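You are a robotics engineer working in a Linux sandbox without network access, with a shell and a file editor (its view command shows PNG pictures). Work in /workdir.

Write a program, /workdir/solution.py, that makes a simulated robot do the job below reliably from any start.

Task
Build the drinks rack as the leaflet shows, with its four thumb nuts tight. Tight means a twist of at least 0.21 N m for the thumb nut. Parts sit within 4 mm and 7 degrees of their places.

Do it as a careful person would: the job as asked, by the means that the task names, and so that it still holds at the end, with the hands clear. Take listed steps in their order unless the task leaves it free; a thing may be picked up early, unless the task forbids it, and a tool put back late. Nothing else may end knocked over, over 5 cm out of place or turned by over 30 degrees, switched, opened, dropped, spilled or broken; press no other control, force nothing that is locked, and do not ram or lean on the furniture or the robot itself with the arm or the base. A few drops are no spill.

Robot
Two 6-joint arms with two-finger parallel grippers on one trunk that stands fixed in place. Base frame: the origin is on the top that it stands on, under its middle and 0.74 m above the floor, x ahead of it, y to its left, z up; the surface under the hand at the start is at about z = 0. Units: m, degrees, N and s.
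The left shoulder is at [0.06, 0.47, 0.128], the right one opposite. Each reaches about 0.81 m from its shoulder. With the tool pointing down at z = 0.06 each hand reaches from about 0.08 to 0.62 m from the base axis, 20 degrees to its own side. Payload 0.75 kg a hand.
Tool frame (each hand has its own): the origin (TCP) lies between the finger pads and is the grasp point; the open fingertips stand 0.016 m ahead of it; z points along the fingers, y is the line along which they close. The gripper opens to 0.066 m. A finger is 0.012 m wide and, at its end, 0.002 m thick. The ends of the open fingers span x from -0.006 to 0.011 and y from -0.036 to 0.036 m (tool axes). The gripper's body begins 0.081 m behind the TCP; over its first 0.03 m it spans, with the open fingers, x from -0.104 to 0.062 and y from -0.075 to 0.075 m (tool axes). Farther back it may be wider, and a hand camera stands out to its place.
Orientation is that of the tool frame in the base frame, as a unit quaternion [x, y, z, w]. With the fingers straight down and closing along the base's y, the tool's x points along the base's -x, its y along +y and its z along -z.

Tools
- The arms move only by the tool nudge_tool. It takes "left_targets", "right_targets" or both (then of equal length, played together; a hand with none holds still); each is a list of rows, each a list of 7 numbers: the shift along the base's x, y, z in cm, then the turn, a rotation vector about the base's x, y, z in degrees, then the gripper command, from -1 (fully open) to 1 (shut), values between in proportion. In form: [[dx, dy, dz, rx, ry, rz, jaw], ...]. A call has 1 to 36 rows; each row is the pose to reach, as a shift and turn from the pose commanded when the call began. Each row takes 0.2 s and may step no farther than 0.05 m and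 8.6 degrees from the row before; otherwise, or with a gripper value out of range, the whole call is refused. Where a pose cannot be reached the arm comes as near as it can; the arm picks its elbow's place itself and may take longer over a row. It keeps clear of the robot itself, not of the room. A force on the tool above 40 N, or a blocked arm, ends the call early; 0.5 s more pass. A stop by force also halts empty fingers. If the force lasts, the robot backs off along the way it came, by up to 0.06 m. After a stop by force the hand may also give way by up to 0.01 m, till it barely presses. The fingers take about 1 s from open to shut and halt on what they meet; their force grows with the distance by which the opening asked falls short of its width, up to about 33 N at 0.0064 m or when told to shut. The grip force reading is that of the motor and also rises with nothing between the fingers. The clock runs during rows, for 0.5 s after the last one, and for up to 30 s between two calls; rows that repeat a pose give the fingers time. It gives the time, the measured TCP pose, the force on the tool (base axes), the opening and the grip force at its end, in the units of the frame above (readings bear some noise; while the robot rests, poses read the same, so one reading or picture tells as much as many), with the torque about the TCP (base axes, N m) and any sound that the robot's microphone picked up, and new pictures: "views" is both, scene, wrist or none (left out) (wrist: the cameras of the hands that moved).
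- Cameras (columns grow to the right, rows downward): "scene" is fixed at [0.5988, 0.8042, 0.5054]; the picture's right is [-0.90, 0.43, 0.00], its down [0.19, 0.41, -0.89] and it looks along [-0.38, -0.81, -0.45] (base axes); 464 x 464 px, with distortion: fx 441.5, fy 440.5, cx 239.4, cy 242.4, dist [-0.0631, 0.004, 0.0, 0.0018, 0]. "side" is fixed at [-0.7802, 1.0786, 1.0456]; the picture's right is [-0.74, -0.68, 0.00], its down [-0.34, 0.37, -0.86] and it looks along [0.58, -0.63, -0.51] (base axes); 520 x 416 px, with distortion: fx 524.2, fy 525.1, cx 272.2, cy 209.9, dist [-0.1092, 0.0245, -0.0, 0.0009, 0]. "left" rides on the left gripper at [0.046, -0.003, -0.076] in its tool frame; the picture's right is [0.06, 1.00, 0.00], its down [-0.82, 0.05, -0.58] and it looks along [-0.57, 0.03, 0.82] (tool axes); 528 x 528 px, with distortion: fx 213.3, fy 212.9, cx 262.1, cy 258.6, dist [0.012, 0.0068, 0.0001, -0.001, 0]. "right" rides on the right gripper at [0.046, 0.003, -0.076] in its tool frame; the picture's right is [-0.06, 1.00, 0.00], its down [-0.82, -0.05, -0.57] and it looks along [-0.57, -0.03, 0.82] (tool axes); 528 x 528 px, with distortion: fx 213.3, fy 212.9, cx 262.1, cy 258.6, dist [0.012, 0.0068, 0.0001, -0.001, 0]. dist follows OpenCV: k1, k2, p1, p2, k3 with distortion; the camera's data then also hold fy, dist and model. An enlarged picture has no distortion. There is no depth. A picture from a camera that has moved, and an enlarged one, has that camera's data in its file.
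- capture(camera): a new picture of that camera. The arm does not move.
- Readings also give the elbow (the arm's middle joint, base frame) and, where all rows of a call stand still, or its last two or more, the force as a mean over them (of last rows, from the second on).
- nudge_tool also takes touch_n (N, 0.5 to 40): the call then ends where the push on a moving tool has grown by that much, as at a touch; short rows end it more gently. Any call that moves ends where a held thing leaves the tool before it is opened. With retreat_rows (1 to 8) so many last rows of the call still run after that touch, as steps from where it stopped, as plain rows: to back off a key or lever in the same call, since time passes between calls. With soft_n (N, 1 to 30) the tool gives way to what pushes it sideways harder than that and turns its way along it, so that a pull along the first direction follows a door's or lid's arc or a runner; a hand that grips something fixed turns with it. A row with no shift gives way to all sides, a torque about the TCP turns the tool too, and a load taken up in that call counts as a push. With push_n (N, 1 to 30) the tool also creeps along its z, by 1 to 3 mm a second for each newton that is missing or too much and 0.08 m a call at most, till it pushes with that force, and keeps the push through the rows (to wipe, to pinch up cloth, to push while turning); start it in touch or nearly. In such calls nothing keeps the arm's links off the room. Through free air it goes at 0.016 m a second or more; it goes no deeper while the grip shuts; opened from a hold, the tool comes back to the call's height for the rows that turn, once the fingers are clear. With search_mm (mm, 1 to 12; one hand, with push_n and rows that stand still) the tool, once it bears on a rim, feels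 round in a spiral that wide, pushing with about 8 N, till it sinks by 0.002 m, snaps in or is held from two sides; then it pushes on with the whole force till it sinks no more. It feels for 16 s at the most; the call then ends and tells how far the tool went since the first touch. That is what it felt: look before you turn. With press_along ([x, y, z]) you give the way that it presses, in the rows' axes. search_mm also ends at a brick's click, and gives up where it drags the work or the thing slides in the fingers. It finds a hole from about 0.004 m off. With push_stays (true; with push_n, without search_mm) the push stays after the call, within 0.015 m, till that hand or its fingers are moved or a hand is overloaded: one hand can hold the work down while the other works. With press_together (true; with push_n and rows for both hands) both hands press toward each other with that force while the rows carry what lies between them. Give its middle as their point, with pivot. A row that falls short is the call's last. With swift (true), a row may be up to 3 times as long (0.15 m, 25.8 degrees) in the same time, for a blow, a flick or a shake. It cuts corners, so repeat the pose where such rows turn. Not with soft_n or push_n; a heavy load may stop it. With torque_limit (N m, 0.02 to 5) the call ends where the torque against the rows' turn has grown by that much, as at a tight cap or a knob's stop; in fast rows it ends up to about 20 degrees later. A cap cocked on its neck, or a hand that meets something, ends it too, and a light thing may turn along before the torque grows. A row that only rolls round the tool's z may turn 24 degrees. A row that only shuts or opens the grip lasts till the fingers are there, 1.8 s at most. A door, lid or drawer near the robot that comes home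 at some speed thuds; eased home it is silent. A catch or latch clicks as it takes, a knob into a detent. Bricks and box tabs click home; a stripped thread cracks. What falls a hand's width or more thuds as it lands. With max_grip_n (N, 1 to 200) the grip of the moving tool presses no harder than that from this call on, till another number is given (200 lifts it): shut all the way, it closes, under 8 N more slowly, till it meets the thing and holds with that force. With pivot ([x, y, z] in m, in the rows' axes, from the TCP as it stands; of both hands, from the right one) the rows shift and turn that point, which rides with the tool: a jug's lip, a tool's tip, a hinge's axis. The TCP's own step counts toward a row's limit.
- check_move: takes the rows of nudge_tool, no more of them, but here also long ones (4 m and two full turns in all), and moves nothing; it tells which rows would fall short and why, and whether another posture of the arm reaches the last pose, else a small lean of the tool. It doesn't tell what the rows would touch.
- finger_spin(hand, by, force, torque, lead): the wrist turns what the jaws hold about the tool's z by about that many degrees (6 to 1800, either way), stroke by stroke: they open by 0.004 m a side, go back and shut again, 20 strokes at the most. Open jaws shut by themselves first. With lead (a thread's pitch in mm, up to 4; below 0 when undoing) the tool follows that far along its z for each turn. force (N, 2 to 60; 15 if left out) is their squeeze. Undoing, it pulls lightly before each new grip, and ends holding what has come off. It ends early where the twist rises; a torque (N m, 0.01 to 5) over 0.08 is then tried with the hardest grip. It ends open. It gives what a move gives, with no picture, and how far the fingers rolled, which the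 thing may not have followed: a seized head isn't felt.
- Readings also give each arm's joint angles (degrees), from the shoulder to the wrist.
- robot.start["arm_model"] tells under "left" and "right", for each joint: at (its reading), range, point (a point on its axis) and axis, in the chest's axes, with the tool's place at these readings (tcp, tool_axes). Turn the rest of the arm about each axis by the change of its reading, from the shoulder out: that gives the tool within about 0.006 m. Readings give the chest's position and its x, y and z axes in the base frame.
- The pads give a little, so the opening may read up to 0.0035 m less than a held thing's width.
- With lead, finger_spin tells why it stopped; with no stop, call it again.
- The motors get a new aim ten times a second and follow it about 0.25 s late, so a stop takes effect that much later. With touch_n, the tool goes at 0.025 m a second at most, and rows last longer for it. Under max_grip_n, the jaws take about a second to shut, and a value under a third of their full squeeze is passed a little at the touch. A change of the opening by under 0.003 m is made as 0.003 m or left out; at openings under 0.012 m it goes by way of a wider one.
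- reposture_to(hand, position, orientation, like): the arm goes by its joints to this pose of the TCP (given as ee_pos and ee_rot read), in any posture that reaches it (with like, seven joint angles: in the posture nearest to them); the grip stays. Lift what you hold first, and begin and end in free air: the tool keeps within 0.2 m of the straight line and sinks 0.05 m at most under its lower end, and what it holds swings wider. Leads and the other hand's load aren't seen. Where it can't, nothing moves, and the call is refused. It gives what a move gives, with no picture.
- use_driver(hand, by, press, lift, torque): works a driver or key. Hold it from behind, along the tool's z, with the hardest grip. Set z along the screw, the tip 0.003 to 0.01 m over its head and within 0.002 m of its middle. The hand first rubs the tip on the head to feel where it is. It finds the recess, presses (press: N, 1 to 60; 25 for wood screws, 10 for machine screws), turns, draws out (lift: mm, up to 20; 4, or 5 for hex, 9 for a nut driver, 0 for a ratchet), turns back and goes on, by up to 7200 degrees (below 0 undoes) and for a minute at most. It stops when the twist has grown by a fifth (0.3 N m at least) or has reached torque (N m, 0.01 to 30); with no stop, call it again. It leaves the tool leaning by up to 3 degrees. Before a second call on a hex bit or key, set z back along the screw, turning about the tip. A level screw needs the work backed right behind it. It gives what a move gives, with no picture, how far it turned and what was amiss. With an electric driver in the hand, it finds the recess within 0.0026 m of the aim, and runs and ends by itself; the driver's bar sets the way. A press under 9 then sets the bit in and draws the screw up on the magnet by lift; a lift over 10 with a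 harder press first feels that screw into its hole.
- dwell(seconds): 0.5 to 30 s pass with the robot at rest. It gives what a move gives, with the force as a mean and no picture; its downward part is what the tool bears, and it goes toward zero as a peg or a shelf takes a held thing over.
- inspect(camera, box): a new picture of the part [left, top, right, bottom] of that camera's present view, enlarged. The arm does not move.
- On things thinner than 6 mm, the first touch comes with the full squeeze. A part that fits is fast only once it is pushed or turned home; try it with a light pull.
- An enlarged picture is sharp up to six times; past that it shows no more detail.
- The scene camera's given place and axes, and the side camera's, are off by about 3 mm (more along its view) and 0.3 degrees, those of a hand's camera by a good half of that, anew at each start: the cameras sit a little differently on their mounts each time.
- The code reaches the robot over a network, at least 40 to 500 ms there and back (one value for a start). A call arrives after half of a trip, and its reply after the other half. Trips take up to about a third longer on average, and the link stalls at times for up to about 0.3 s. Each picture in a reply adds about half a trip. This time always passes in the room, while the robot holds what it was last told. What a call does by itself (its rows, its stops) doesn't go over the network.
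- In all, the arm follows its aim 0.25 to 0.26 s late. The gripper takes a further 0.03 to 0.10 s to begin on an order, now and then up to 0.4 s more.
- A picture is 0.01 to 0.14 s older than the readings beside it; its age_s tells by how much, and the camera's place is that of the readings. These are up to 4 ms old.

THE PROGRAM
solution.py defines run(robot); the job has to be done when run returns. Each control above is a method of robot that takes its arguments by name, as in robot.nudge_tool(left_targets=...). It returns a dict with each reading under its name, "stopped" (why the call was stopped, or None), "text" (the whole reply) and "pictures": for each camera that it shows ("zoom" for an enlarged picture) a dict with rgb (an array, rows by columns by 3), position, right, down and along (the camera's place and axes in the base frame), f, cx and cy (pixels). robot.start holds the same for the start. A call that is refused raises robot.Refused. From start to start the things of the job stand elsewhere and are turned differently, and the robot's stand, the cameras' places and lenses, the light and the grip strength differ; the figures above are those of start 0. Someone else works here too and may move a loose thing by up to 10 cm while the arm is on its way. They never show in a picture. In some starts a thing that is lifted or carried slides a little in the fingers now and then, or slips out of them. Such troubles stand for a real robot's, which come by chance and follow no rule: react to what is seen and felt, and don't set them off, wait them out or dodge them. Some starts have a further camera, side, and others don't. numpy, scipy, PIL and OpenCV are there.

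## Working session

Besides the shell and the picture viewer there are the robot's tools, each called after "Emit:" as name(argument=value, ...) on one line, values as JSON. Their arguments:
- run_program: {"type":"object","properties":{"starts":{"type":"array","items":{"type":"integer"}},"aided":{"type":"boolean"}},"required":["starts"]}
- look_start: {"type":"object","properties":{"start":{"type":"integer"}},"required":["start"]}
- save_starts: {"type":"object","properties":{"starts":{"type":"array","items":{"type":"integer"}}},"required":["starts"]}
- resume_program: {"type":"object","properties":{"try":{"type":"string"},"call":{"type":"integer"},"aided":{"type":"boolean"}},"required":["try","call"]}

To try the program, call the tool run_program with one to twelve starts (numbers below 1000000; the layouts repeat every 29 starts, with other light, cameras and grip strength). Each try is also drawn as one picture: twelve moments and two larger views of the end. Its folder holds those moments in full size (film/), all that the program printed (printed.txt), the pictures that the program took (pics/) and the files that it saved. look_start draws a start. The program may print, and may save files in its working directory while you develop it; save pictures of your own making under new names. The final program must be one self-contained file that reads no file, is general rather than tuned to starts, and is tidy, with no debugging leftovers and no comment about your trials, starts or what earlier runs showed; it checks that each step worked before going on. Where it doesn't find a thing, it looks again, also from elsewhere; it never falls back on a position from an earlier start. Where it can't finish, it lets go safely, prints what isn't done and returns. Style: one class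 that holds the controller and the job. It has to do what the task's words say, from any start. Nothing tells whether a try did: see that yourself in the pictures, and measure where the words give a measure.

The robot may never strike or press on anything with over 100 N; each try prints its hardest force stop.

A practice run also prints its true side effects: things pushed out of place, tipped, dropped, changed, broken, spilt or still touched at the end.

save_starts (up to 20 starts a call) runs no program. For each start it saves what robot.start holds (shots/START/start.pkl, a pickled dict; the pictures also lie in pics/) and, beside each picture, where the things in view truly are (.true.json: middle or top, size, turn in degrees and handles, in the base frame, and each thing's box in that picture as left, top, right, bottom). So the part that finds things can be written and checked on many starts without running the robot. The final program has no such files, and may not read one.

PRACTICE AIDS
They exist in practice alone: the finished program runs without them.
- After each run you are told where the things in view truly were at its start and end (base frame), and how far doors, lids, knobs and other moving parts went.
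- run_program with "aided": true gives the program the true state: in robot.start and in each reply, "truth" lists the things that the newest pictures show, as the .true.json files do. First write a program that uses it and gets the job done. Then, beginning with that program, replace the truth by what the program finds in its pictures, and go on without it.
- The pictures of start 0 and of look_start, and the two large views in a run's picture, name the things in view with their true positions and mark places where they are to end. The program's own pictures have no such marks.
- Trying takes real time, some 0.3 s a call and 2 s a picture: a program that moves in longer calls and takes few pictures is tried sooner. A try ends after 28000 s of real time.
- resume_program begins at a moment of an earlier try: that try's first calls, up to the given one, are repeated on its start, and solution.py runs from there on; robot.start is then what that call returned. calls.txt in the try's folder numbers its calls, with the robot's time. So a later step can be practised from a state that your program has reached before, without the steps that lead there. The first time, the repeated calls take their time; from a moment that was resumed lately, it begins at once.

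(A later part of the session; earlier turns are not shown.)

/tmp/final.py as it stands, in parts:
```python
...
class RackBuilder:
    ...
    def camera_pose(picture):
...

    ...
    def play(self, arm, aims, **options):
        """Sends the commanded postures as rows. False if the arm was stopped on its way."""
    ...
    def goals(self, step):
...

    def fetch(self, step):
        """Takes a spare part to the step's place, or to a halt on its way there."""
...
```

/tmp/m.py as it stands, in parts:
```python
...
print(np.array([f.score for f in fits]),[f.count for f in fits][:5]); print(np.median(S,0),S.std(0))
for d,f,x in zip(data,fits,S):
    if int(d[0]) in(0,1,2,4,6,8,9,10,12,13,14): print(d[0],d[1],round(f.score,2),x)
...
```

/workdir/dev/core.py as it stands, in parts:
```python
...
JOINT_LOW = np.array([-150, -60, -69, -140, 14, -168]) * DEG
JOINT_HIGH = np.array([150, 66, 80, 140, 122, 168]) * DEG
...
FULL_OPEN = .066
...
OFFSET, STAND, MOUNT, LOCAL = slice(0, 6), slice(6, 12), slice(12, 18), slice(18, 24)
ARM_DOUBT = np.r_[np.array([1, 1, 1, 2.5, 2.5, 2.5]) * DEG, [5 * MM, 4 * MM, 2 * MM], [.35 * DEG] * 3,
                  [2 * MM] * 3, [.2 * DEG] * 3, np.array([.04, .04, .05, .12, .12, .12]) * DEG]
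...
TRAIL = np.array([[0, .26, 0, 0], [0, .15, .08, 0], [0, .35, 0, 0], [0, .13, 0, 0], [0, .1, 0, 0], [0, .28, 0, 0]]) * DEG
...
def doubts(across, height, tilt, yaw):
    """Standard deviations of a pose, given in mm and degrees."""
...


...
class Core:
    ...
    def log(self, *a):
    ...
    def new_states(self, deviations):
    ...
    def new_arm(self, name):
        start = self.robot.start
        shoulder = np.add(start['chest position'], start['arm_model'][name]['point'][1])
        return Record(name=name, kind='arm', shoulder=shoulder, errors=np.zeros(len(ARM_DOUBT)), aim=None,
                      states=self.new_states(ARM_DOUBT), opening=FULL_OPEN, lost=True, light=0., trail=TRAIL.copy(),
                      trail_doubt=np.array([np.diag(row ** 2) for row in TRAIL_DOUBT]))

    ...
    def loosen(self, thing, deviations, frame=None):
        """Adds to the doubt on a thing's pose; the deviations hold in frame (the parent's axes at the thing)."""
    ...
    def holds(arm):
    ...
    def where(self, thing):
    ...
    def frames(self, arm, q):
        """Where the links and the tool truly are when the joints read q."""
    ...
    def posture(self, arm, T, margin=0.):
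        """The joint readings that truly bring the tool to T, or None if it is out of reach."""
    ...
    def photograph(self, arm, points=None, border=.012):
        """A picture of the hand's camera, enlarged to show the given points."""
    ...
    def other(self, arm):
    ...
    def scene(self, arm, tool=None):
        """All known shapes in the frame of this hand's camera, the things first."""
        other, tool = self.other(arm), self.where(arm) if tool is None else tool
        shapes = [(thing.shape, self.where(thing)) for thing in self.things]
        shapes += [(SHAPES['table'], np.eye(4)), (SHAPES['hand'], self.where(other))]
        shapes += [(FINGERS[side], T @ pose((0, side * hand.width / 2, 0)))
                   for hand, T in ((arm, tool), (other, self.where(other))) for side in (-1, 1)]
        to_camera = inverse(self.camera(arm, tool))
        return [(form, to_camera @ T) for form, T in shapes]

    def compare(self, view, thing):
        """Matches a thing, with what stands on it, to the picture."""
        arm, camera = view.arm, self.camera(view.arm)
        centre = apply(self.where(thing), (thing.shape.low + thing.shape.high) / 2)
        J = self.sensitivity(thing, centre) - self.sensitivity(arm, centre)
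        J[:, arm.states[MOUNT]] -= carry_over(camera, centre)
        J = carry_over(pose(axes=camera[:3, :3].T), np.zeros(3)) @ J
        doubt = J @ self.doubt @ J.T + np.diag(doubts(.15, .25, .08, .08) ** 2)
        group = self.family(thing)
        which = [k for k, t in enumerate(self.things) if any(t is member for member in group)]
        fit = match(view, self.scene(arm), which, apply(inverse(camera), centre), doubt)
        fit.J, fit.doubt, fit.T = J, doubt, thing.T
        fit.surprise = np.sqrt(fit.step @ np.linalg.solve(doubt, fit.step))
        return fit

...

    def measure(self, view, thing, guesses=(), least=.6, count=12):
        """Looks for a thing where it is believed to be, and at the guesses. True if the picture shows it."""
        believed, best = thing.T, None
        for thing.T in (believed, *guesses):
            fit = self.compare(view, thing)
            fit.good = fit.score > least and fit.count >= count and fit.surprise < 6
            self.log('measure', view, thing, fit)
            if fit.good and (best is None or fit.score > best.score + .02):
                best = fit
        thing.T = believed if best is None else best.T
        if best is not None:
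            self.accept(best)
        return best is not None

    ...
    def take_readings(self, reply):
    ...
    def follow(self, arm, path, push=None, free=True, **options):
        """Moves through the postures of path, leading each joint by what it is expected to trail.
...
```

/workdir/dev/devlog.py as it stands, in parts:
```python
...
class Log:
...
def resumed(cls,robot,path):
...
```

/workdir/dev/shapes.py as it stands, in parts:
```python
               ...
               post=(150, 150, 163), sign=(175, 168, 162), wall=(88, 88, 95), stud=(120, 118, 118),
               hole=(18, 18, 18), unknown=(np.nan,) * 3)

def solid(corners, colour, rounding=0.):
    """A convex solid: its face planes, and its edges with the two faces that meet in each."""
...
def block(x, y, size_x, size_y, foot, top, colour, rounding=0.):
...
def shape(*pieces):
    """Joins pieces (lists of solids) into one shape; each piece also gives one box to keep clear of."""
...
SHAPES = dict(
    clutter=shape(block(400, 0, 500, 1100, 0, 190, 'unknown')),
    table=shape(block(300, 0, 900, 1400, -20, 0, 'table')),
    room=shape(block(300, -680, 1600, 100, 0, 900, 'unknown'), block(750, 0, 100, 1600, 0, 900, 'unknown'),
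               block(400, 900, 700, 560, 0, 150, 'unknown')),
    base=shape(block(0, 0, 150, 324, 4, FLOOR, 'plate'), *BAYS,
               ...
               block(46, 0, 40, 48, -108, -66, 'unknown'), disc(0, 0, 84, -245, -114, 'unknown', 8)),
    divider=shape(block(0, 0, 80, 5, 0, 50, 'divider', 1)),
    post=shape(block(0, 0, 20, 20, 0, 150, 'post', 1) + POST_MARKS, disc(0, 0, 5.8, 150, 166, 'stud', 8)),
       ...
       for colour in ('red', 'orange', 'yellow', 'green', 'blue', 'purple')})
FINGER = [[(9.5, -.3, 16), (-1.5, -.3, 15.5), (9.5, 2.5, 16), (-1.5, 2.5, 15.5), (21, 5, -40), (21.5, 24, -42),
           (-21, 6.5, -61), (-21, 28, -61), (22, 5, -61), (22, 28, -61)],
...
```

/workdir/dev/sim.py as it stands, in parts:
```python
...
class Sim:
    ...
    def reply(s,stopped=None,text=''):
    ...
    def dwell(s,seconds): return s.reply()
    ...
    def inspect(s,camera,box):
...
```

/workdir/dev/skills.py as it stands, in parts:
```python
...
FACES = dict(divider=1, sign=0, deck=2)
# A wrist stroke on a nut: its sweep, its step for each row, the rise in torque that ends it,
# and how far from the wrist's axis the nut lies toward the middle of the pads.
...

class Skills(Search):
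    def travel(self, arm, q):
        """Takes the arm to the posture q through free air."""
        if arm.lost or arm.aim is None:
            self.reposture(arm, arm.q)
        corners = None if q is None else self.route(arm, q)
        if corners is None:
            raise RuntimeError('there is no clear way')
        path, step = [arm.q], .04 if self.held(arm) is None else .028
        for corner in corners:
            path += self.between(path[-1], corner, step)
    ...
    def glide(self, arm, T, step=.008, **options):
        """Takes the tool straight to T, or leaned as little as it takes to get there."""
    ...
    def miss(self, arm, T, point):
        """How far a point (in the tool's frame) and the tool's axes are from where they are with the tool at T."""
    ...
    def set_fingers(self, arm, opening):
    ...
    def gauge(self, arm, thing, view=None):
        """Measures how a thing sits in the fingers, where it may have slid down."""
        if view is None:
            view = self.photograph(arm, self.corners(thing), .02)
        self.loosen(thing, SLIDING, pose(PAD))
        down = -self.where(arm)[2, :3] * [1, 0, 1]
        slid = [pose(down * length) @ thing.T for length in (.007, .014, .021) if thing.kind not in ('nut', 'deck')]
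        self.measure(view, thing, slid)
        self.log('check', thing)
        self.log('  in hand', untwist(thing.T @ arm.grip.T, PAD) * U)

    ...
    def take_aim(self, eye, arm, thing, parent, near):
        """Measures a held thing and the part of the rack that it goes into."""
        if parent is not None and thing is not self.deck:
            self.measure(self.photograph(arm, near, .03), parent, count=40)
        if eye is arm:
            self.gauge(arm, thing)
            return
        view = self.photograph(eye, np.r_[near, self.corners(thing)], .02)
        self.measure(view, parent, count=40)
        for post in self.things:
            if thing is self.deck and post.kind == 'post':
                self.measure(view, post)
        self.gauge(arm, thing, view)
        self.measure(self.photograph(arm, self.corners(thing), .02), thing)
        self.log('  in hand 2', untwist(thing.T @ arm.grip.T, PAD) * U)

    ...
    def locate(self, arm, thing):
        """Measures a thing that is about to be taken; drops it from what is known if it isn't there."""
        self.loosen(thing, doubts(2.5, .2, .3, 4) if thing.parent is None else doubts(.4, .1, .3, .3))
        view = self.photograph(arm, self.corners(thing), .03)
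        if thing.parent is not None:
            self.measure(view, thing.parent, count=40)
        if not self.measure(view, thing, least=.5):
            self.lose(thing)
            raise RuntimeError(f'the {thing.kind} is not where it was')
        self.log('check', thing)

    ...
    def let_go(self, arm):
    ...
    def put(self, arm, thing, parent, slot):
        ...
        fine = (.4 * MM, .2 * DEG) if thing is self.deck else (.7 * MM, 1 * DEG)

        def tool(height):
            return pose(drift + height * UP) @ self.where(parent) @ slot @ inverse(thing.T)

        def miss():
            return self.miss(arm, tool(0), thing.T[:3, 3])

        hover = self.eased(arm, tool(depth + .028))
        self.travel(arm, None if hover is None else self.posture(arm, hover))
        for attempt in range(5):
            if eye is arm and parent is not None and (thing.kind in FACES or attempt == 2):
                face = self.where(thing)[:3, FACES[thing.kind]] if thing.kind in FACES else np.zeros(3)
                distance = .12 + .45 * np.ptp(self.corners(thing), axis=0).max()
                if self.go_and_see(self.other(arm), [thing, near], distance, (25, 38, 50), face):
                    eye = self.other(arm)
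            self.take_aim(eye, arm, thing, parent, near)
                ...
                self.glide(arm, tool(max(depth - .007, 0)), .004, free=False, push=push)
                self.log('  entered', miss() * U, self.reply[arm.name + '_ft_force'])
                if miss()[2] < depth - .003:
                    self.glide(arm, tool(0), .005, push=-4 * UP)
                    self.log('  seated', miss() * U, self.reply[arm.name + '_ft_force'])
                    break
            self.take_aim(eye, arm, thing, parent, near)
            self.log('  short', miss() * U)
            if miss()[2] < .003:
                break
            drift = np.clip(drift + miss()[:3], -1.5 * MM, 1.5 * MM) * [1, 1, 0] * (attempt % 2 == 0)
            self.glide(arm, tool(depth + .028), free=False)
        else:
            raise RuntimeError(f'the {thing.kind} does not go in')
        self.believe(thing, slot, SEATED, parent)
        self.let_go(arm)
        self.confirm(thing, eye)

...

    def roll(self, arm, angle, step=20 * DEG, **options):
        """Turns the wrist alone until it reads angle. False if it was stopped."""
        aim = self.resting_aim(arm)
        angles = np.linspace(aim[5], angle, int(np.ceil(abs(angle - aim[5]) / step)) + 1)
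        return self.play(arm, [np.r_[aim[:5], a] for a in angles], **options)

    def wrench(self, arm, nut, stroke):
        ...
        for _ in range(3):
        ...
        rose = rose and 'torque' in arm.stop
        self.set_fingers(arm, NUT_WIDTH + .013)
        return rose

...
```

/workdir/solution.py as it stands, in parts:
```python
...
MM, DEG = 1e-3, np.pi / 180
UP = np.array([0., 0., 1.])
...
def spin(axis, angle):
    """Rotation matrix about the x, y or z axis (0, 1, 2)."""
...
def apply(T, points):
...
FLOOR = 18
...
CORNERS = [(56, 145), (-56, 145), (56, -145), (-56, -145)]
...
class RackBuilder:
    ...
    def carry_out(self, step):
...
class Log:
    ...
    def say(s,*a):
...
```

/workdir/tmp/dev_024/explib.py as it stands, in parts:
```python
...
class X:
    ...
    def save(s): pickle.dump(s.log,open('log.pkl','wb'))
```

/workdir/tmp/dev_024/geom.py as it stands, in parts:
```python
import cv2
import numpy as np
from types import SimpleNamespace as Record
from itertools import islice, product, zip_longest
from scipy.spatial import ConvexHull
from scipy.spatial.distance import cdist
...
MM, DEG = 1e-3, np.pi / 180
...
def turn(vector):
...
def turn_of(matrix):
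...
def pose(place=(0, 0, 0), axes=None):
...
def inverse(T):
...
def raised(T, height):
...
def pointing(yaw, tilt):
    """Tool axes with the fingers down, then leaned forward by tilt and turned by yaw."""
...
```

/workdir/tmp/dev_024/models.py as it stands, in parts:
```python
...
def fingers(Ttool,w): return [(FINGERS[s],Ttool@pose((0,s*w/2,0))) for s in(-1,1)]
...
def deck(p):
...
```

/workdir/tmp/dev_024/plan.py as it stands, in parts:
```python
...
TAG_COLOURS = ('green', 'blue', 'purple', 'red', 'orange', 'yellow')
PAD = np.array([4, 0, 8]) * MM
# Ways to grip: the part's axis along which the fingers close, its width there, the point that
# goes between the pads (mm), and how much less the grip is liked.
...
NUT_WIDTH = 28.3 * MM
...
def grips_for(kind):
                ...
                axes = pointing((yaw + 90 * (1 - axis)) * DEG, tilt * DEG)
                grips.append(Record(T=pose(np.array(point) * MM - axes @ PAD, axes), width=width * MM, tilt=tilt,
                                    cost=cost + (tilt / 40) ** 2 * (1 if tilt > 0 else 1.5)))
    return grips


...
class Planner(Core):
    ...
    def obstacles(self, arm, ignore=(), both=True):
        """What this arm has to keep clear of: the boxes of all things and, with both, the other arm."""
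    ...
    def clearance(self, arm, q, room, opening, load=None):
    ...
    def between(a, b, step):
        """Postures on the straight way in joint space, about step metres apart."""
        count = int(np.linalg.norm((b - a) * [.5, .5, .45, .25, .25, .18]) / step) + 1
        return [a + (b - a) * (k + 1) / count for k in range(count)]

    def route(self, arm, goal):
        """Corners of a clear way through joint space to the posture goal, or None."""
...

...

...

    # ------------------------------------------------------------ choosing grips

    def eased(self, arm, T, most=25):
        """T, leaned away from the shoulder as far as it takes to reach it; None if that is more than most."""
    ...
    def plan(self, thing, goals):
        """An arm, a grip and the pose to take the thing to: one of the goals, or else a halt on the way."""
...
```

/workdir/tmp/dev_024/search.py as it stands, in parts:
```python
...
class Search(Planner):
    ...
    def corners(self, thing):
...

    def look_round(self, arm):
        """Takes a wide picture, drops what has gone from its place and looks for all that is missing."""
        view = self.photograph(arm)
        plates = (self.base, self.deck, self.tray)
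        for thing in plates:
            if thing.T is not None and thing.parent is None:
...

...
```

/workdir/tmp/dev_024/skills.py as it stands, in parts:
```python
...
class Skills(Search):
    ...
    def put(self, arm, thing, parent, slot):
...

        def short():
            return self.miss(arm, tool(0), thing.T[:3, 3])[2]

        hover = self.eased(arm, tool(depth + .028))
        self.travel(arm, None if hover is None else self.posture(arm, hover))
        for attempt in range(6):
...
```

View /workdir/tmp/t.png

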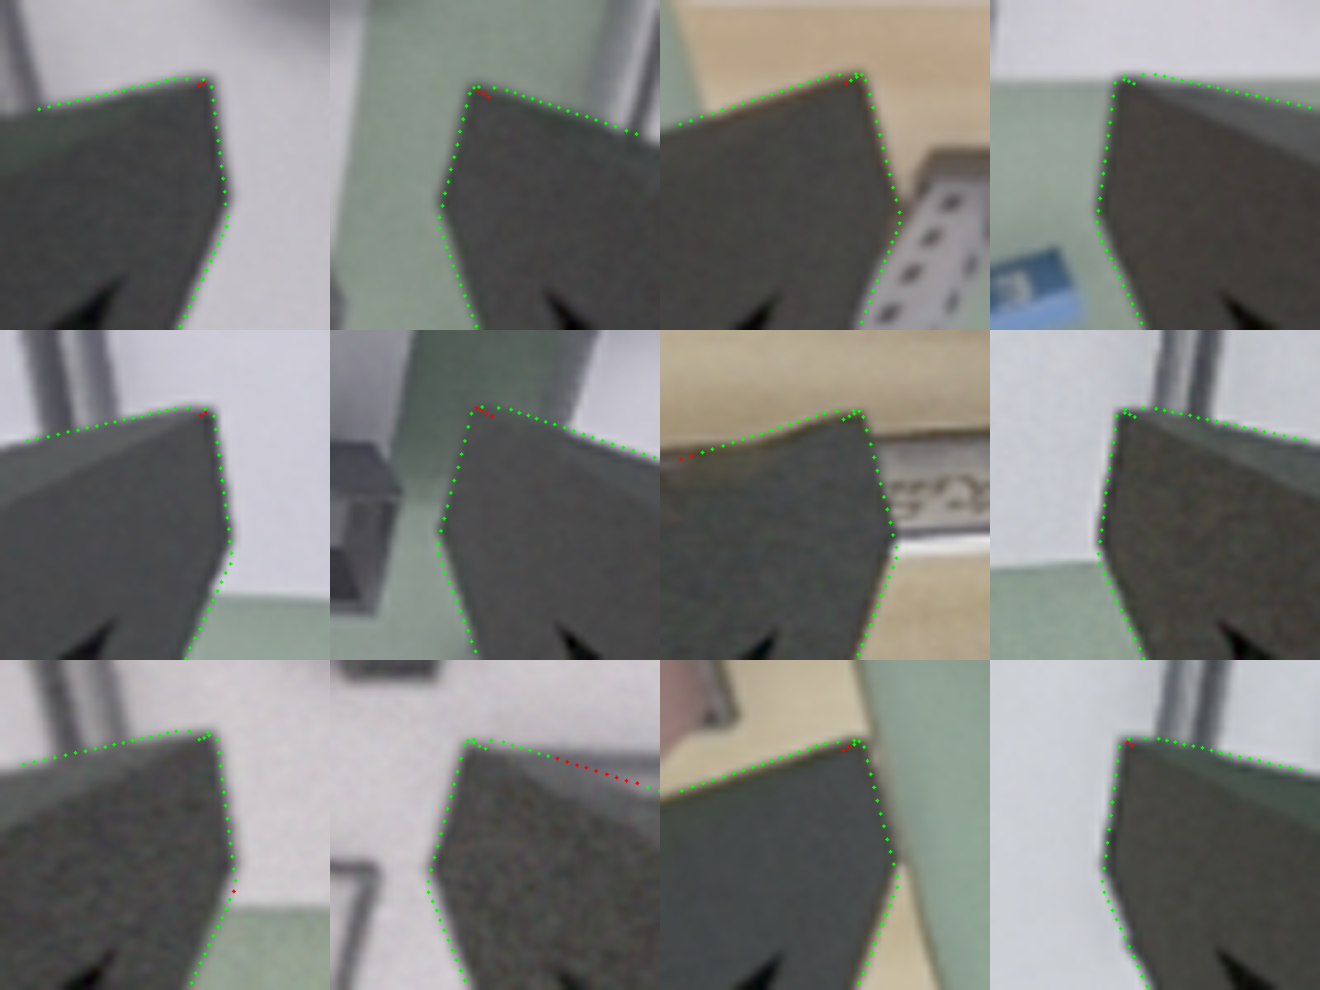

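```bash
cd /workdir/dev; cp -r /workdir/dev /workdir/tmp/dev_026; sed -i 's/^p=np.array.*/p=np.array(eval(sys.argv[1]))/; /^ims=\[\]/,$d; s/^for d,f,x in zip(data,fits,S):/for d,f,x in []:/; s/^print(np.array(\[f.score for f in fits\]).*/print(np.mean([f.score for f in fits]),np.median(S,0),S.mean(0),S.std(0))/' /tmp/m.py; for p in "[9.5,-1.5,15.5,0.05,3.1,5.8,3.8,1.3]" "[9.0,-2,15.5,0.05,3.1,5.8,3.8,1.3]" "[9.0,-2,15.5,0.05,2.6,5.8,3.8,1.3]" "[9.0,-2,15.5,0.05,3.1,5.8,3.8,1.6]" "[9.0,-2.4,15.5,0.05,3.1,5.8,3.8,1.3]"; do python3 /tmp/m.py "$p"; done
```

```text
0.935178918315372 [ 0.91 -0.03  0.19] [ 0.87 -0.12  0.07] [1.6  1.18 1.66]
0.9357027654134694 [ 0.42 -0.03  0.19] [ 0.38 -0.12  0.07] [1.6  1.18 1.66]
0.9540357373375047 [ 0.22 -0.02  0.05] [ 0.19 -0.12 -0.09] [1.6  1.18 1.66]
0.9260669119798612 [ 0.55 -0.03 -0.01] [ 0.5  -0.12 -0.15] [1.61 1.18 1.67]
0.9117434932014795 [ 0.29 -0.03  0.41] [ 0.26 -0.13  0.33] [1.59 1.18 1.61]
```

```bash
cd /workdir/dev; python3 - <<'E'
import re
def sub(f,a,b,n=1):
    s=open(f).read(); assert s.count(a)>=1,(f,a); open(f,'w').write(s.replace(a,b) if n==0 else s.replace(a,b,n))
def cut(f,a,b,new):
    s=open(f).read(); i=s.index(a); j=s.index(b,i) if b else len(s); open(f,'w').write(s[:i]+new+s[j:])
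sub('geom.py',"import cv2\nimport numpy as np\nfrom types import SimpleNamespace as Record\nfrom itertools import islice, product, zip_longest\n",
 "from functools import cache\nfrom heapq import heappop, heappush\nfrom itertools import islice, product, zip_longest\nfrom types import SimpleNamespace as Record\n\nimport cv2\nimport numpy as np\n")
sub('shapes.py',"hole=(18, 18, 18), unknown","hole=(18, 18, 18), finger=(45, 45, 45), unknown")
cut('shapes.py',"FINGER = [[",None,'''KNUCKLE = [(x, y, 1) for x in (11.6, -5.8) for y in (1.3, 8.1)]
FINGER = [(KNUCKLE + [(x, y, z) for x, z in ((9, 16), (-2, 15.5)) for y in (0, 2.3)], 'finger'),
          (KNUCKLE + [(21, 5, -40), (21.5, 24, -42), (-21, 6.5, -61), (-21, 28, -61), (22, 5, -61), (22, 28, -61)],
           'unknown'),
          ([(x, y, z) for x, z in ((20, -42), (25, -44), (28, -50), (28, -60), (18, -82), (-22, -82), (-21, -61))
            for y in (4.5, 29)], 'unknown')]
FINGERS = {side: shape(*[[solid(np.array(corners) * [1, side, 1], colour)] for corners, colour in FINGER])
           for side in (-1, 1)}
''')
sub('shapes.py',"    divider=shape(","    grasp=shape(block(3, 0, 18, 76, 0, 16, 'unknown')),\n    divider=shape(")
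sub('core.py',"""        return Record(name=name, kind='arm', shoulder=shoulder, errors=np.zeros(len(ARM_DOUBT)), aim=None,
                      states=self.new_states(ARM_DOUBT), opening=FULL_OPEN, lost=True, light=0., trail=TRAIL.copy(),
""","""        return Record(name=name, kind='arm', shoulder=shoulder, shape=SHAPES['grasp'], T=None, aim=None, lost=True,
                      errors=np.zeros(len(ARM_DOUBT)), states=self.new_states(ARM_DOUBT), opening=FULL_OPEN,
                      fingers_seen=False, light=0., trail=TRAIL.copy(),
""")
sub('core.py','''        """All known shapes in the frame of this hand's camera, the things first."""''','''        """All known shapes in the frame of this hand's camera: the things first, then its own fingers."""''')
sub('core.py',"""        shapes += [(SHAPES['table'], np.eye(4)), (SHAPES['hand'], self.where(other))]
        shapes += [(FINGERS[side], T @ pose((0, side * hand.width / 2, 0)))
                   for hand, T in ((arm, tool), (other, self.where(other))) for side in (-1, 1)]
""","""        shapes += [(FINGERS[side], T @ pose((0, side * hand.width / 2, 0)))
                   for hand, T in ((arm, tool), (other, self.where(other))) for side in (-1, 1)]
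        shapes += [(SHAPES['table'], np.eye(4)), (SHAPES['hand'], self.where(other))]
""")
sub('core.py','''"""Matches a thing, with what stands on it, to the picture."""''','''"""Matches a thing with what stands on it, or the hand's own fingertips, to the picture."""''')
sub('core.py',"enumerate(self.things) if any(t is member","enumerate(self.things + [arm, arm]) if any(t is member")
sub('core.py',"""        believed, best = thing.T, None
""","""        believed, best, thing.astray = thing.T, None, True
""")
sub('core.py',"""            self.log('measure', view, thing, fit)
            if fit.good and""","""            thing.astray &= fit.score < .35 and fit.count >= count
            self.log('measure', view, thing, fit)
            if fit.good and""")
sub('plan.py',"PAD = np.array([4, 0, 8]) * MM","PAD = np.array([3.5, 0, 8]) * MM\nJOINT_REACH = np.array([.5, .5, .45, .25, .25, .18])")
sub('plan.py',"(b - a) * [.5, .5, .45, .25, .25, .18]","(b - a) * JOINT_REACH")
cut('plan.py',"    def route(self","    # ------------------------------------------------------------ choosing grips",'''    def detours(self, arm, goal):
        """Postures by way of which the arm may get to goal: at first those just over the straight way."""
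        start, end = (self.frames(arm, q)[6] for q in (arm.q, goal))
        poses = [raised(T, height) for height in (.03, .06, .1, .14, .18, .22) for T in (start, end)]
        for spread in np.linspace(.5, 3, 240):
            along, turned = self.random.uniform(-.1, 1.1, 2)
            place = start[:3, 3] + along * (end - start)[:3, 3] + self.random.normal(size=3) * .04 * spread
            place[2] = max(start[2, 3], end[2, 3]) + self.random.uniform(-.02, .08) * spread
            poses.append(pose(place, turn(turned * turn_of(end @ inverse(start))) @ start[:3, :3]))
        for k, T in enumerate(poses):
            T = self.eased(arm, T, 12)
            if T is not None:
                yield self.posture(arm, T)
            if k > 60:
                q = arm.q + (goal - arm.q) * self.random.uniform(-.1, 1.1, 6)
                q += (self.random.normal(size=6) * [.15, .2, .2, .15, .15, .15] - [0, .2, .1, 0, 0, 0]) * k / 100
                yield np.clip(q, JOINT_LOW, JOINT_HIGH)

    def route(self, arm, goal):
        """Corners of a short clear way through joint space to the posture goal, or None."""
        room, load, opening = self.obstacles(arm), self.load(arm), max(arm.opening, arm.width)
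        ends = [(q, self.clearance(arm, q, room, opening, load)) for q in (arm.q, goal)]
        stops = [arm.q, goal]

        def free(q):
            wanted = min([.022] + [gap - MM + .02 * np.abs(q - end).max() for end, gap in ends])
            return self.clearance(arm, q, room, opening, load) > wanted

        @cache
        def joined(a, b):
            way = self.between(stops[a], stops[b], .015)
            return all(free(way[k]) for k in np.argsort([-(k & -k) for k in range(1, len(way) + 1)]))

        detours = filter(free, self.detours(arm, goal))
        for count in (0, 35, 90):
            stops += islice(detours, count)
            spans = cdist(stops * JOINT_REACH, stops * JOINT_REACH) + .02
            queue, reached = [(0, 0, [0])], set()
            while queue:
                _, length, way = heappop(queue)
                if way[-1] in reached or len(way) > 1 and not joined(*way[-2:]):
                    continue
                if way[-1] == 1:
                    return [stops[k] for k in way[1:]]
                reached.add(way[-1])
                for k, span in enumerate(spans[way[-1]]):
                    heappush(queue, (length + span + spans[k, 1], length + span, way + [k]))
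        return None

''')
sub('search.py','''        view = self.photograph(arm)
        plates = (self.base, self.deck, self.tray)
''','''        if not arm.fingers_seen:
            arm.fingers_seen = self.measure(self.photograph(arm, self.corners(arm)), arm, least=.75)
        view = self.photograph(arm)
        plates = (self.base, self.deck, self.tray)
''')
E
cat > /tmp/deck.py <<'E'
import os; os.environ['OMP_NUM_THREADS']='1'
import sys,glob,pickle,time; sys.path.insert(0,'/workdir/dev')
from devlog import *
class X(Log,Job): pass
class R: Refused=KeyError; start={}
def load(k,i,run='025'):
    fs=sorted(glob.glob(f'/workdir/runs/{run}_start{k}/state*.pkl'),key=lambda f:int(f.split('state')[-1][:-4]))
    return resumed(X,R(),fs[i])
if __name__=='__main__':
  for k in (0,1,2,4,6,8,9,10,12,13,14):
    s=load(k,8); st=s.steps[9]; plan=s.plan(s.deck,s.goals(st)); arm=plan.arm; o=s.other(arm)
    o.q=s.posture(o, pose(o.shoulder + (.24, -.03 * np.sign(o.shoulder[1]), .19), pointing(0, 0)))
    P0=s.where(s.deck); T=P0@plan.grip.T; arm.q=s.posture(arm,raised(T,.041)); arm.width=.012; arm.opening=0
    s.deck.T,s.deck.parent=inverse(plan.grip.T),arm
    hover=s.eased(arm,raised(plan.place@plan.grip.T,.044)); t=time.time(); c=s.route(arm,s.posture(arm,hover)); t=time.time()-t
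    if c is None: print(k,'NONE',t); continue
    path=[arm.q]
    for q in c: path+=s.between(path[-1],q,.01)
    D=np.array([s.frames(arm,q)[6]@s.deck.T for q in path])
    print(k,plan.grip.tilt,P0[:2,3],round(np.degrees(np.arctan2(P0[1,0],P0[0,0]))),'n',len(c),'len',np.linalg.norm(np.diff(D[:,:3,3],axis=0),axis=1).sum().round(2),'zmax',D[:,2,3].max().round(3),'tilt',np.degrees(np.arccos(D[:,2,2].min())).round(),'t',round(t,1),[(s.frames(arm,q)[6]@s.deck.T)[:3,3] for q in c[:-1]])
E
python3 /tmp/deck.py
```

```text
0 30 [0.36 0.23] 90 n 3 len 0.5 zmax 0.245 tilt 3.0 t 0.3 [array([0.36, 0.23, 0.22]), array([0.4 , 0.06, 0.25])]
1 20 [0.36 0.25] 87 n 3 len 0.47 zmax 0.252 tilt 1.0 t 0.3 [array([0.36, 0.25, 0.22]), array([0.37, 0.16, 0.25])]
2 -10 [0.37 0.3 ] 89 n 4 len 0.48 zmax 0.243 tilt 0.0 t 0.5 [array([0.37, 0.3 , 0.07]), array([0.38, 0.26, 0.22]), array([0.33, 0.08, 0.24])]
4 10 [0.35 0.27] 86 n 2 len 0.53 zmax 0.262 tilt 2.0 t 0.4 [array([0.35, 0.27, 0.26])]
6 30 [0.4  0.25] 94 n 3 len 0.51 zmax 0.25 tilt 2.0 t 0.4 [array([0.4 , 0.25, 0.18]), array([0.39, 0.07, 0.25])]
8 20 [0.38 0.29] 91 n 3 len 0.5 zmax 0.245 tilt 1.0 t 0.2 [array([0.45, 0.24, 0.24]), array([0.41, 0.12, 0.25])]
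9 10 [0.36 0.29] 91 n 3 len 0.47 zmax 0.252 tilt 0.0 t 0.4 [array([0.36, 0.29, 0.18]), array([0.37, 0.18, 0.25])]
10 -10 [0.41 0.31] 88 n 3 len 0.5 zmax 0.245 tilt 1.0 t 0.3 [array([0.41, 0.31, 0.18]), array([0.42, 0.13, 0.25])]
12 -10 [0.41 0.31] 99 n 3 len 0.47 zmax 0.239 tilt 1.0 t 0.3 [array([0.41, 0.25, 0.2 ]), array([0.36, 0.04, 0.24])]
13 10 [0.36 0.28] 90 n 3 len 0.47 zmax 0.252 tilt 0.0 t 0.4 [array([0.36, 0.28, 0.18]), array([0.38, 0.18, 0.25])]
14 -10 [0.37 0.29] 89 n 3 len 0.48 zmax 0.251 tilt 0.0 t 0.6 [array([0.37, 0.29, 0.18]), array([0.37, 0.06, 0.25])]
```

```bash
cd /workdir/dev; cat > /tmp/ed.py <<'E'
def sub(f,a,b,n=1):
    f='/workdir/dev/'+f; s=open(f).read(); assert s.count(a)>=1,(f,a); open(f,'w').write(s.replace(a,b) if n==0 else s.replace(a,b,n))
def cut(f,a,b,new):
    f='/workdir/dev/'+f; s=open(f).read(); i=s.index(a); j=s.index(b,i) if b else len(s); open(f,'w').write(s[:i]+new+s[j:])
E
cp /tmp/ed.py /workdir/dev/ed.py; python3 - <<'E'
from ed import *
cut('plan.py',"# Ways to grip:","NUT_WIDTH",'''# Ways to grip: the part's axis along which the fingers close, its width there, the point down to
# which the fingertips go (mm), and how much less the grip is liked.
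GRIPS = dict(
    divider=[(1, 5, (0, 0, 16), 0), (1, 5, (22, 0, 16), 1), (1, 5, (-22, 0, 16), 1), (1, 5, (0, 0, 26), 1)],
    post=[(axis, 20, (0, 0, z), cost) for axis in (0, 1) for z, cost in ((120, .5), (100, 0), (78, .2))],
    sign=[(0, 5, (0, 0, 18), 0), (0, 5, (0, 0, 32), 1)],
    deck=[(1, 12, (2, y, FLOOR + .8), 0) for y in (43, -43)],
    **{colour: [(0, 12, (0, 0, 11), 0), (1, 36, (0, 0, 11), 1.)] for colour in TAG_COLOURS})
''')
sub('plan.py',"""                grips.append(Record(T=pose(np.array(point) * MM - axes @ PAD, axes), width=width * MM, tilt=tilt,
""","""                pad = (np.array(point) + (8 * np.cos(tilt * DEG) + 5.5 * np.sin(abs(tilt) * DEG)) * UP) * MM
                grips.append(Record(T=pose(pad - axes @ PAD, axes), width=width * MM, tilt=tilt,
""")
cut('skills.py',"# A wrist stroke on a nut","\n\nclass Skills",'''# Thumb nuts: the height of one that bears on the deck, its thread's pitch, the wrist's sweep in a stroke,
# and the rise in the wrist's torque (N m) that is aimed at.
NUT_SEAT, PITCH, SWEEP, TIGHT = (FLOOR - 1.2) * MM, 1 * MM, 290 * DEG, .28
''')
cut('skills.py',"    def roll(self",None,'''    def roll(self, arm, angle, step=6 * DEG, **options):
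        """Turns the wrist alone until it reads angle. False if it was stopped."""
        angles = np.linspace(arm.q[5], angle, int(abs(angle - arm.q[5]) / step) + 2)[1:]
        return self.follow(arm, [np.r_[arm.q[:5], a] for a in angles], free=False, **options)

    def wrist_torque(self, arm):
        return -self.where(arm)[:3, 2] @ self.reply[arm.name + '_ft_torque']

    def grip_nut(self, arm, nut):
        """Takes hold of a nut on its stud, with the wrist turned back."""
        def tool(height):
            foot = self.where(nut)[:3, 3] + max(NUT_SEAT + 2 * MM - nut.T[2, 3], 0) * UP
            axes = pointing(np.arctan2(*(foot - arm.shoulder)[1::-1]), 0) @ spin(2, -SWEEP / 2)
            return pose(foot + (height + .0125) * UP - axes @ (2.5 * MM, 0, PAD[2]), axes)

        arm.opening = NUT_WIDTH + .024
        if np.linalg.norm(self.miss(arm, tool(0), PAD)[:3]) > .03:
            self.travel(arm, self.posture(arm, self.eased(arm, tool(.04))))
            self.glide(arm, tool(.012))
        else:
            self.glide(arm, raised(self.where(arm), .012), free=False)
            self.roll(arm, -SWEEP / 2, 16 * DEG)
        self.loosen(self.base, doubts(.8, 0, 0, .2))
        self.loosen(nut, doubts(.3, .4, .5, 0))
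        view = self.photograph(arm, self.corners(nut), .02)
        if not self.measure(view, nut, least=.45):
            self.track(view, self.deck)
            if not self.measure(view, nut, least=.45):
                raise RuntimeError('a nut does not show on its stud')
        for attempt in range(4):
            self.glide(arm, tool(.004 * (attempt == 0)), .004)
            if attempt and np.abs(self.miss(arm, tool(0), PAD)[:3]).max() < 1.3 * MM:
                break
        self.set_fingers(arm, 0)
        self.log('  SCREW height', round(nut.T[2, 3] * 1000 - FLOOR, 2), 'miss', self.miss(arm, tool(0), PAD) * U, arm.width, arm.squeeze)

    def wrench(self, arm, nut):
        """One stroke on a gripped nut; gives the highest twist that it bore.

        Near the deck the wrist goes in small steps, as its torque is only read well at rest."""
        slack = (nut.T[2, 3] - NUT_SEAT - .6 * MM) / PITCH * 2 * np.pi
        start, width, twists = arm.q[5], arm.width, [0]
        while arm.q[5] < SWEEP / 2 - 5 * DEG and self.holds(arm) and arm.width > width - MM:
            free = min(start + slack, SWEEP / 2)
            if len(twists) > 1 and twists[-1] < .07 and free > arm.q[5] + 20 * DEG:
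                if not self.roll(arm, free, torque_limit=.1):
                    slack = 0
                    continue
                arm.idle.append(self.wrist_torque(arm))
            else:
                self.roll(arm, arm.q[5] + (12 if twists[-1] < .07 else 6 if twists[-1] < .18 else 4) * DEG)
            twists.append(self.wrist_torque(arm) - np.median(arm.idle))
            if twists[-1] > TIGHT - .05:
                self.take_readings(self.robot.dwell(seconds=.5))
                twists[-1] = (twists[-1] + self.wrist_torque(arm) - np.median(arm.idle)) / 2
            self.log('    twist', round((arm.q[5] - start) / DEG), round(twists[-1], 3), arm.width, np.round(self.reply[arm.name + '_ft_force'], 0), round(np.median(arm.idle), 3))
            if twists[-1] > TIGHT or max(twists[:-2], default=0) > max(.18, *twists[-2:]):
                break
        nut.T = raised(nut.T, -PITCH * (arm.q[5] - start) / (2 * np.pi))
        self.set_fingers(arm, NUT_WIDTH + .024)
        return max(twists)

    def tighten(self, arm, nut):
        """Runs a nut down its stud and pulls it tight, to the aim or else twice as hard as the fingers can."""
        hard = 0
        for _ in range(14):
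            self.grip_nut(arm, nut)
            most = self.wrench(arm, nut)
            hard += most > TIGHT - .04
            if (most > TIGHT or hard > 1) and nut.T[2, 3] < NUT_SEAT + 1.5 * MM:
                self.let_go(arm)
                return
        raise RuntimeError('a nut does not get tight')
''')
sub('core.py',"fingers_seen=False, light=0.,","fingers_seen=False, light=0., idle=[.07],")
sub('skills.py',"""        slid = [pose(down * length) @ thing.T for length in (.007, .014, .021) if thing.kind not in ('nut', 'deck')]
        self.measure(view, thing, slid)
""","""        lengths = dict(nut=(.006,), deck=(.007,)).get(thing.kind, (.007, .014, .021, .028))
        if thing is self.deck:
            self.loosen(thing, doubts(0, 0, .5, .5), pose(PAD))
        self.measure(view, thing, [pose(down * length) @ thing.T for length in lengths], enough=.8)
""")
sub('core.py',"least=.6, count=12):","least=.6, count=12, enough=1.):")
sub('core.py',"""                best = fit
        thing.T""","""                best = fit
                if fit.score > enough:
                    break
        thing.T""")
sub('skills.py',"self.measure(self.photograph(arm, near, .03), parent, count=40)","self.track(self.photograph(arm, near, .03), parent)")
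sub('skills.py',"""        self.measure(view, parent, count=40)
        for post""","""        self.track(view, parent)
        for post""")
sub('skills.py',"self.measure(view, thing.parent, count=40)","self.track(view, thing.parent)")
sub('skills.py',"""                self.measure(view, parent, count=40)
            if self.measure(view, thing):""","""                self.track(view, parent)
            if self.measure(view, thing):""")
sub('skills.py',"""            if miss()[2] < .003:
                break
""","""            if short() < (.009 if thing is self.deck else .003):
                break
""")
sub('skills.py',"""        hover = self.eased""","""        def short():
            feet = np.c_[CORNERS, [FLOOR] * 4] * MM if thing is self.deck else np.zeros((1, 3))
            return max(self.miss(arm, tool(0), point)[2] for point in apply(thing.T, feet))

        hover = self.eased""")
sub('search.py','''    def look_round(self, arm):''','''    def track(self, view, plate):
        """Measures a plate; where the picture shows plainly that it has been pushed, looks for it nearby."""
        if self.measure(view, plate, count=60) or not plate.astray:
            return
        whole = plate.parent or plate
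        self.loosen(whole, doubts(7, 0, 0, 2.5))
        guesses = [whole.T @ pose((x, y, 0), spin(2, yaw * DEG))
                   for x, y, yaw in product((0, -.022, .022), (0, -.022, .022), (0, -7, 7))]
        self.log('ASTRAY', plate.kind)
        if not self.measure(self.photograph(view.arm), whole, guesses[1:], least=.5, count=100, enough=.65):
            raise RuntimeError(f'the {plate.kind} is not where it was')
        self.measure(view, plate, count=60)

    def look_round(self, arm):''')
E
cat > /tmp/tail.py <<'E'
def run(robot):
    s=resumed(X,robot,'/workdir/runs/025_start0/state338.pkl')
    for a in s.arms: a.idle=[.07]; a.shape=SHAPES['grasp']; a.T=None; a.fingers_seen=False
    try:
        a=s.left; s.set_fingers(a,FULL_OPEN); s.doubt[a.states[MOUNT][:3],a.states[MOUNT][:3]]+=(2*MM)**2
        s.say(s.measure(s.photograph(a,s.corners(a)),a,least=.75), a.mount[:3,:3]@a.errors[MOUNT][:3]*1000)
        for st in s.steps[10:12]: s.carry_out(st); s.save()
    except Exception: s.say(traceback.format_exc())
E
python3 build.py debug /tmp/tail.py; python3 -c "import ast;ast.parse(open('/workdir/solution.py').read())"
```

```text
(no output)
```

Emit:
resume_program(try="025_start0", call=338, aided=true)

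```text
start 0: the program ran to its end; ended at 585 s after 46 calls; force stops 0; side effects: none; picture: runs/027_start0/film.png
truly, at the start (base frame, m): upper deck middle [0.365, 0.23, 0.015], turned 0.0 degrees; rack post middle [0.495, -0.303, 0.091], turned -90.0 degrees; bay divider middle [0.295, -0.312, 0.033], turned -90.0 degrees; rack post middle [0.495, -0.361, 0.091], turned -90.0 degrees; bay divider middle [0.295, -0.364, 0.033], turned -90.0 degrees; rack post middle [0.495, -0.419, 0.091], turned -90.0 degrees; bay divider middle [0.295, -0.416, 0.033], turned -90.0 degrees; rack post middle [0.495, -0.477, 0.091], turned -90.0 degrees; bay divider middle [0.295, -0.468, 0.033], turned -90.0 degrees; red bay tag middle [0.126, -0.125, 0.015], turned 159.0 degrees; orange bay tag middle [0.482, -0.112, 0.015], turned -145.0 degrees; yellow bay tag middle [0.227, -0.018, 0.015], turned 105.0 degrees; green bay tag middle [0.064, 0.087, 0.015], turned 23.0 degrees; blue bay tag middle [0.51, -0.172, 0.015], turned -69.0 degrees; purple bay tag middle [0.119, -0.259, 0.015], turned 146.0 degrees; drinks sign middle [0.405, -0.39, 0.038], turned -90.0 degrees
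truly, at the end (base frame, m): upper deck middle [0.359, -0.066, 0.169], turned -90.0 degrees; rack post middle [0.416, 0.081, 0.101], turned 90.0 degrees; bay divider middle [0.295, -0.312, 0.033], turned -90.0 degrees; rack post middle [0.304, -0.21, 0.101], turned 0.0 degrees; bay divider middle [0.295, -0.364, 0.033], turned -90.0 degrees; rack post middle [0.304, 0.08, 0.101], turned 0.0 degrees; bay divider middle [0.362, -0.108, 0.043], turned -90.0 degrees; rack post middle [0.416, -0.21, 0.101], turned -90.0 degrees; bay divider middle [0.362, -0.022, 0.043], turned -90.0 degrees; red bay tag middle [0.126, -0.125, 0.015], turned 159.0 degrees; orange bay tag middle [0.482, -0.112, 0.015], turned -145.0 degrees; yellow bay tag middle [0.227, -0.018, 0.015], turned 105.0 degrees; green bay tag middle [0.297, 0.021, 0.033], turned 90.0 degrees; blue bay tag middle [0.297, -0.065, 0.033], turned -89.0 degrees; purple bay tag middle [0.297, -0.151, 0.033], turned 90.0 degrees; drinks sign middle [0.405, -0.39, 0.038], turned -90.0 degrees
```

```bash
cd /workdir; cut -c1-190 runs/027_start0/out.txt | tail -50
```

```text
 501.1 #2   pic102 left arm score 1.00 n 61 surprise 2.0 [ 0.78 -2.32  3.45 -0.02  0.01 -0.03] 
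 501.1 #2 True [ 3.03 -0.31 -4.66]
 501.1 #2 PLAN nut left tilt 0 0.028 0.7 False [224.22 386.79  -0.04] [409.61  81.25 177.99]
 512.0 #5   pic103 left nut score 0.82 n 144 surprise 3.0 [ 0.88  2.71 -1.57 -0.07  2.5  -3.4 ] 
 514.2 #7   pic104 left nut score 0.89 n 146 surprise 1.1 [-0.01  0.88  0.12 -0.37  0.25 -0.28] 
 517.4 #10   lined up [ 0.59 -0.04  0.1  -0.01 -0.02  0.05]
 520.2 #12   gripped 0.0267 32.6 [-0.06  0.31 -0.22 -0.06 -0.13  0.03]
 522.3 #15   pic105 left nut score 0.94 n 174 surprise 0.5 [ 0.12  0.6   0.42 -0.63 -0.01 -0.17] 
 522.3 #15   in hand [-0.91  0.12 -0.22  0.06 -0.5  -0.13]
 533.0 #18   pic106 left deck score 0.74 n 474 surprise 3.0 [-0.41  1.98 -2.09 -0.09  0.14  0.13] 
 533.0 #19   pic107 left nut score 0.85 n 175 surprise 0.2 [ 0.   -0.02  0.11  0.15  0.11 -0.11] 
 533.0 #19   in hand [-1.01  0.14  0.01  0.05 -0.31 -0.28]
 536.9 #22   lined up [-0.49 -0.03  2.15  0.02 -0.02  0.03]
 538.4 #23   entered [-0.36 -0.05  2.22 -0.14 -0.01 -0.18] [5.9, -7.6, 2.7]
 539.9 #24   seated [ 0.13  0.08 -2.63  0.19 -0.04  0.13] [-1.0, 1.0, 8.0]
 539.9 #25   pic108 left deck score 0.76 n 555 surprise 2.0 [-0.85 -0.25 -0.53  0.02 -0.01 -0.1 ] 
 539.9 #26   pic109 left nut score 0.71 n 175 surprise 0.3 [ 0.03 -0.02 -0.76  0.05  0.08 -0.04] 
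 539.9 #26   pic109 left nut score 0.71 n 175 surprise 1.6 [ 0.03  3.39 -5.62 -0.06  0.07 -0.04] 
 539.9 #26   in hand [-0.59  0.17 -0.59  0.02 -0.27 -0.36]
 539.9 #26   short [ 0.38  1.   -1.76  0.07 -0.08  0.16]
 545.5 #30   pic110 left deck score 0.62 n 328 surprise 4.1 [ 0.57 -1.02  0.58 -0.36 -0.31 -0.21] 
 545.5 #30   pic110 left nut score 0.84 n 150 surprise 0.4 [ 0.31 -0.27  0.   -0.31  0.02 -0.15] 
 545.5 #30   placed [ 0.02  0.37 -0.12 -0.25 -0.21  0.1 ]
 555.4 #34   pic111 left nut score 0.64 n 202 surprise 1.3 [-1.07  0.67  0.5  -0.49 -0.09  0.03] 
 559.9 #37   SCREW height 5.93 miss [-0.4   1.71  2.2   0.08  0.36  0.43] 0.0261 33.2
 561.0 #38     twist 12 -0.05 0.0261 [-4.  4. -2.] 0.07
 571.7 #40     twist 293 -0.04 0.0261 [ 1. -0.  1.] 0.03
 583.7 #45   pic112 left nut score 0.07 n 203 surprise 1.3 [ 0.06 -1.08 -0.75 -0.15 -0.07  0.03] REJECT
 583.7 #45   pic112 left deck score 0.10 n 244 surprise 1.4 [ 0.65 -0.97 -0.64  0.02 -0.01  0.07] REJECT
 583.7 #45 ASTRAY deck
 583.7 #46   pic113 left base score 0.75 n 190 surprise 2.4 [ 0.7  -0.43 -2.3   0.04  0.14  0.02] 
 583.7 #46   pic112 left deck score 0.11 n 244 surprise 0.5 [ 0.12 -0.14 -0.07 -0.    0.01  0.04] REJECT
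 583.7 #46   pic112 left nut score 0.08 n 203 surprise 0.8 [ 0.03 -0.45 -0.21 -0.18  0.    0.04] REJECT
 583.7 #46 Traceback (most recent call last):
  File "solution.py", line 1772, in run
    for st in s.steps[10:12]: s.carry_out(st); s.save()
                              ~~~~~~~~~~~^^^^
  File "solution.py", line 1644, in carry_out
    self.tighten(step.arm, step.thing)
    ~~~~~~~~~~~~^^^^^^^^^^^^^^^^^^^^^^
  File "solution.py", line 1589, in tighten
    self.grip_nut(arm, nut)
    ~~~~~~~~~~~~~^^^^^^^^^^
  File "solution.py", line 1551, in grip_nut
    raise RuntimeError('a nut does not show on its stud')
RuntimeError: a nut does not show on its stud
```

```bash
cd /workdir; python3 dev/tile.py 3 420 runs/027_start0/fit1{02,10,11,12,13}.jpg runs/027_start0/film/11*.png
```

```text
(no output)
```

View /workdir/tmp/t.png

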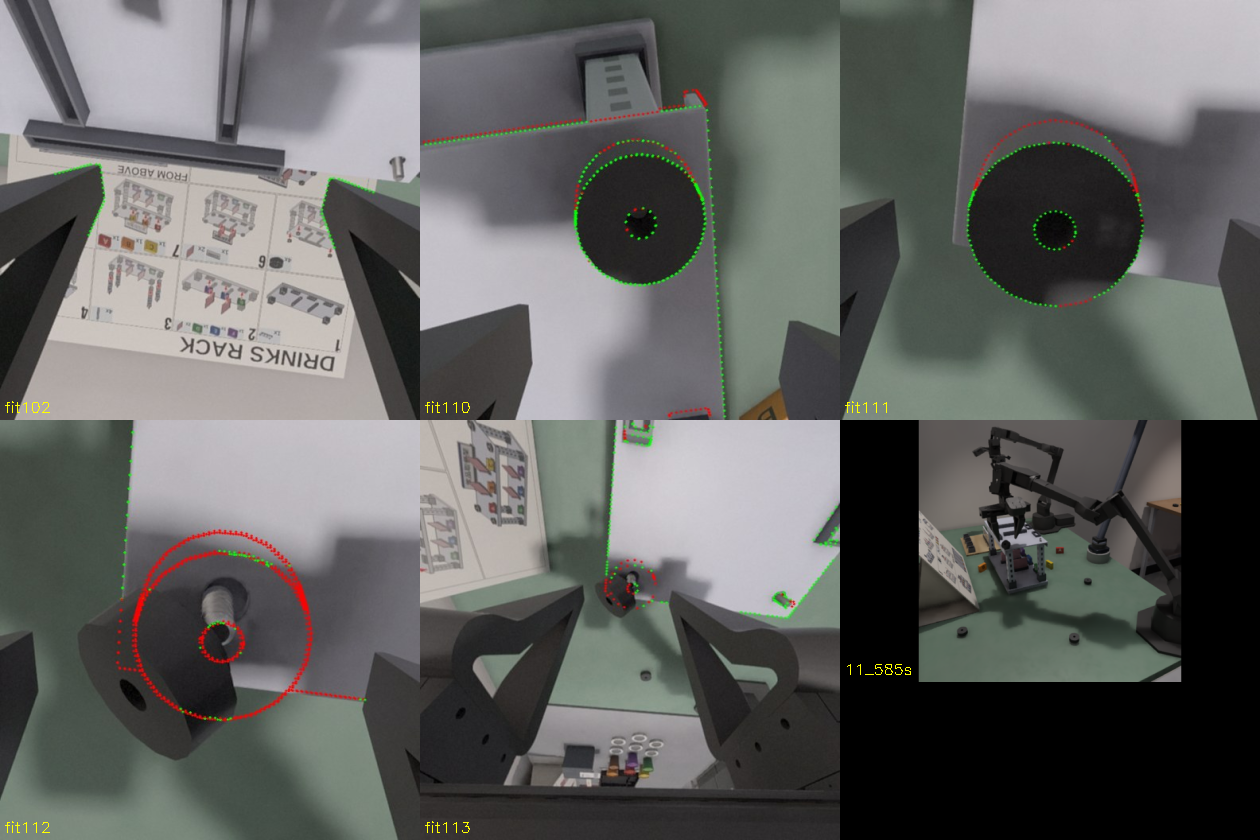

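```bash
cd /workdir/dev; cat >> devlog.py <<'E'
def _peek(s,point,name,half=22):
    p=s.robot.start['pictures'].get('scene') or s.robot.capture(camera='scene')['pictures']['scene']
    u=apply(inverse(s.camera_pose(p)),point); u=u[:2]/u[2]; u=u*(1-.063*(u@u))*p['f']+[p['cx'],p['cy']]
    x,y=np.clip(u,half,463-half).astype(int).tolist()
    Image.fromarray(s.robot.inspect(camera='scene',box=[x-half,y-half,x+half,y+half])['pictures']['zoom']['rgb']).save(name+'.png')
Log.peek=_peek
E
cat > /tmp/tail.py <<'E'
def run(robot):
    s=resumed(X,robot,'/workdir/runs/025_start0/state338.pkl')
    for a in s.arms: a.idle=[.07]; a.shape=SHAPES['grasp']; a.T=None; a.fingers_seen=False
    try:
        a=s.left; s.set_fingers(a,FULL_OPEN); s.doubt[a.states[MOUNT][:3],a.states[MOUNT][:3]]+=(2*MM)**2
        s.say(s.measure(s.photograph(a,s.corners(a)),a,least=.75), a.mount[:3,:3]@a.errors[MOUNT][:3]*1000)
        st=s.steps[10]; s.fetch(st); play=s.play; seat=apply(s.where(s.deck),np.r_[CORNERS[0],FLOOR]*MM); seat=s.where(st.thing)[:3,3]*[1,1,0]+[0,0,seat[2]]; n=[0]
        def watched(arm,aims,**k):
            r=play(arm,aims,**k); n[0]+=1
            s.say('   P',n[0],(apply(s.where(arm),(2.5*MM,0,.016))-seat)*1000,round(arm.q[5]/DEG),arm.width,np.round(s.reply['left_ft_force'],0)); s.peek(seat+.015*UP,f'p{n[0]:02d}'); return r
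        s.play=watched
        for _ in range(2): s.grip_nut(a,st.thing); s.wrench(a,st.thing)
    except Exception: s.say(traceback.format_exc())
E
python3 build.py debug /tmp/tail.py
```

```text
(no output)
```

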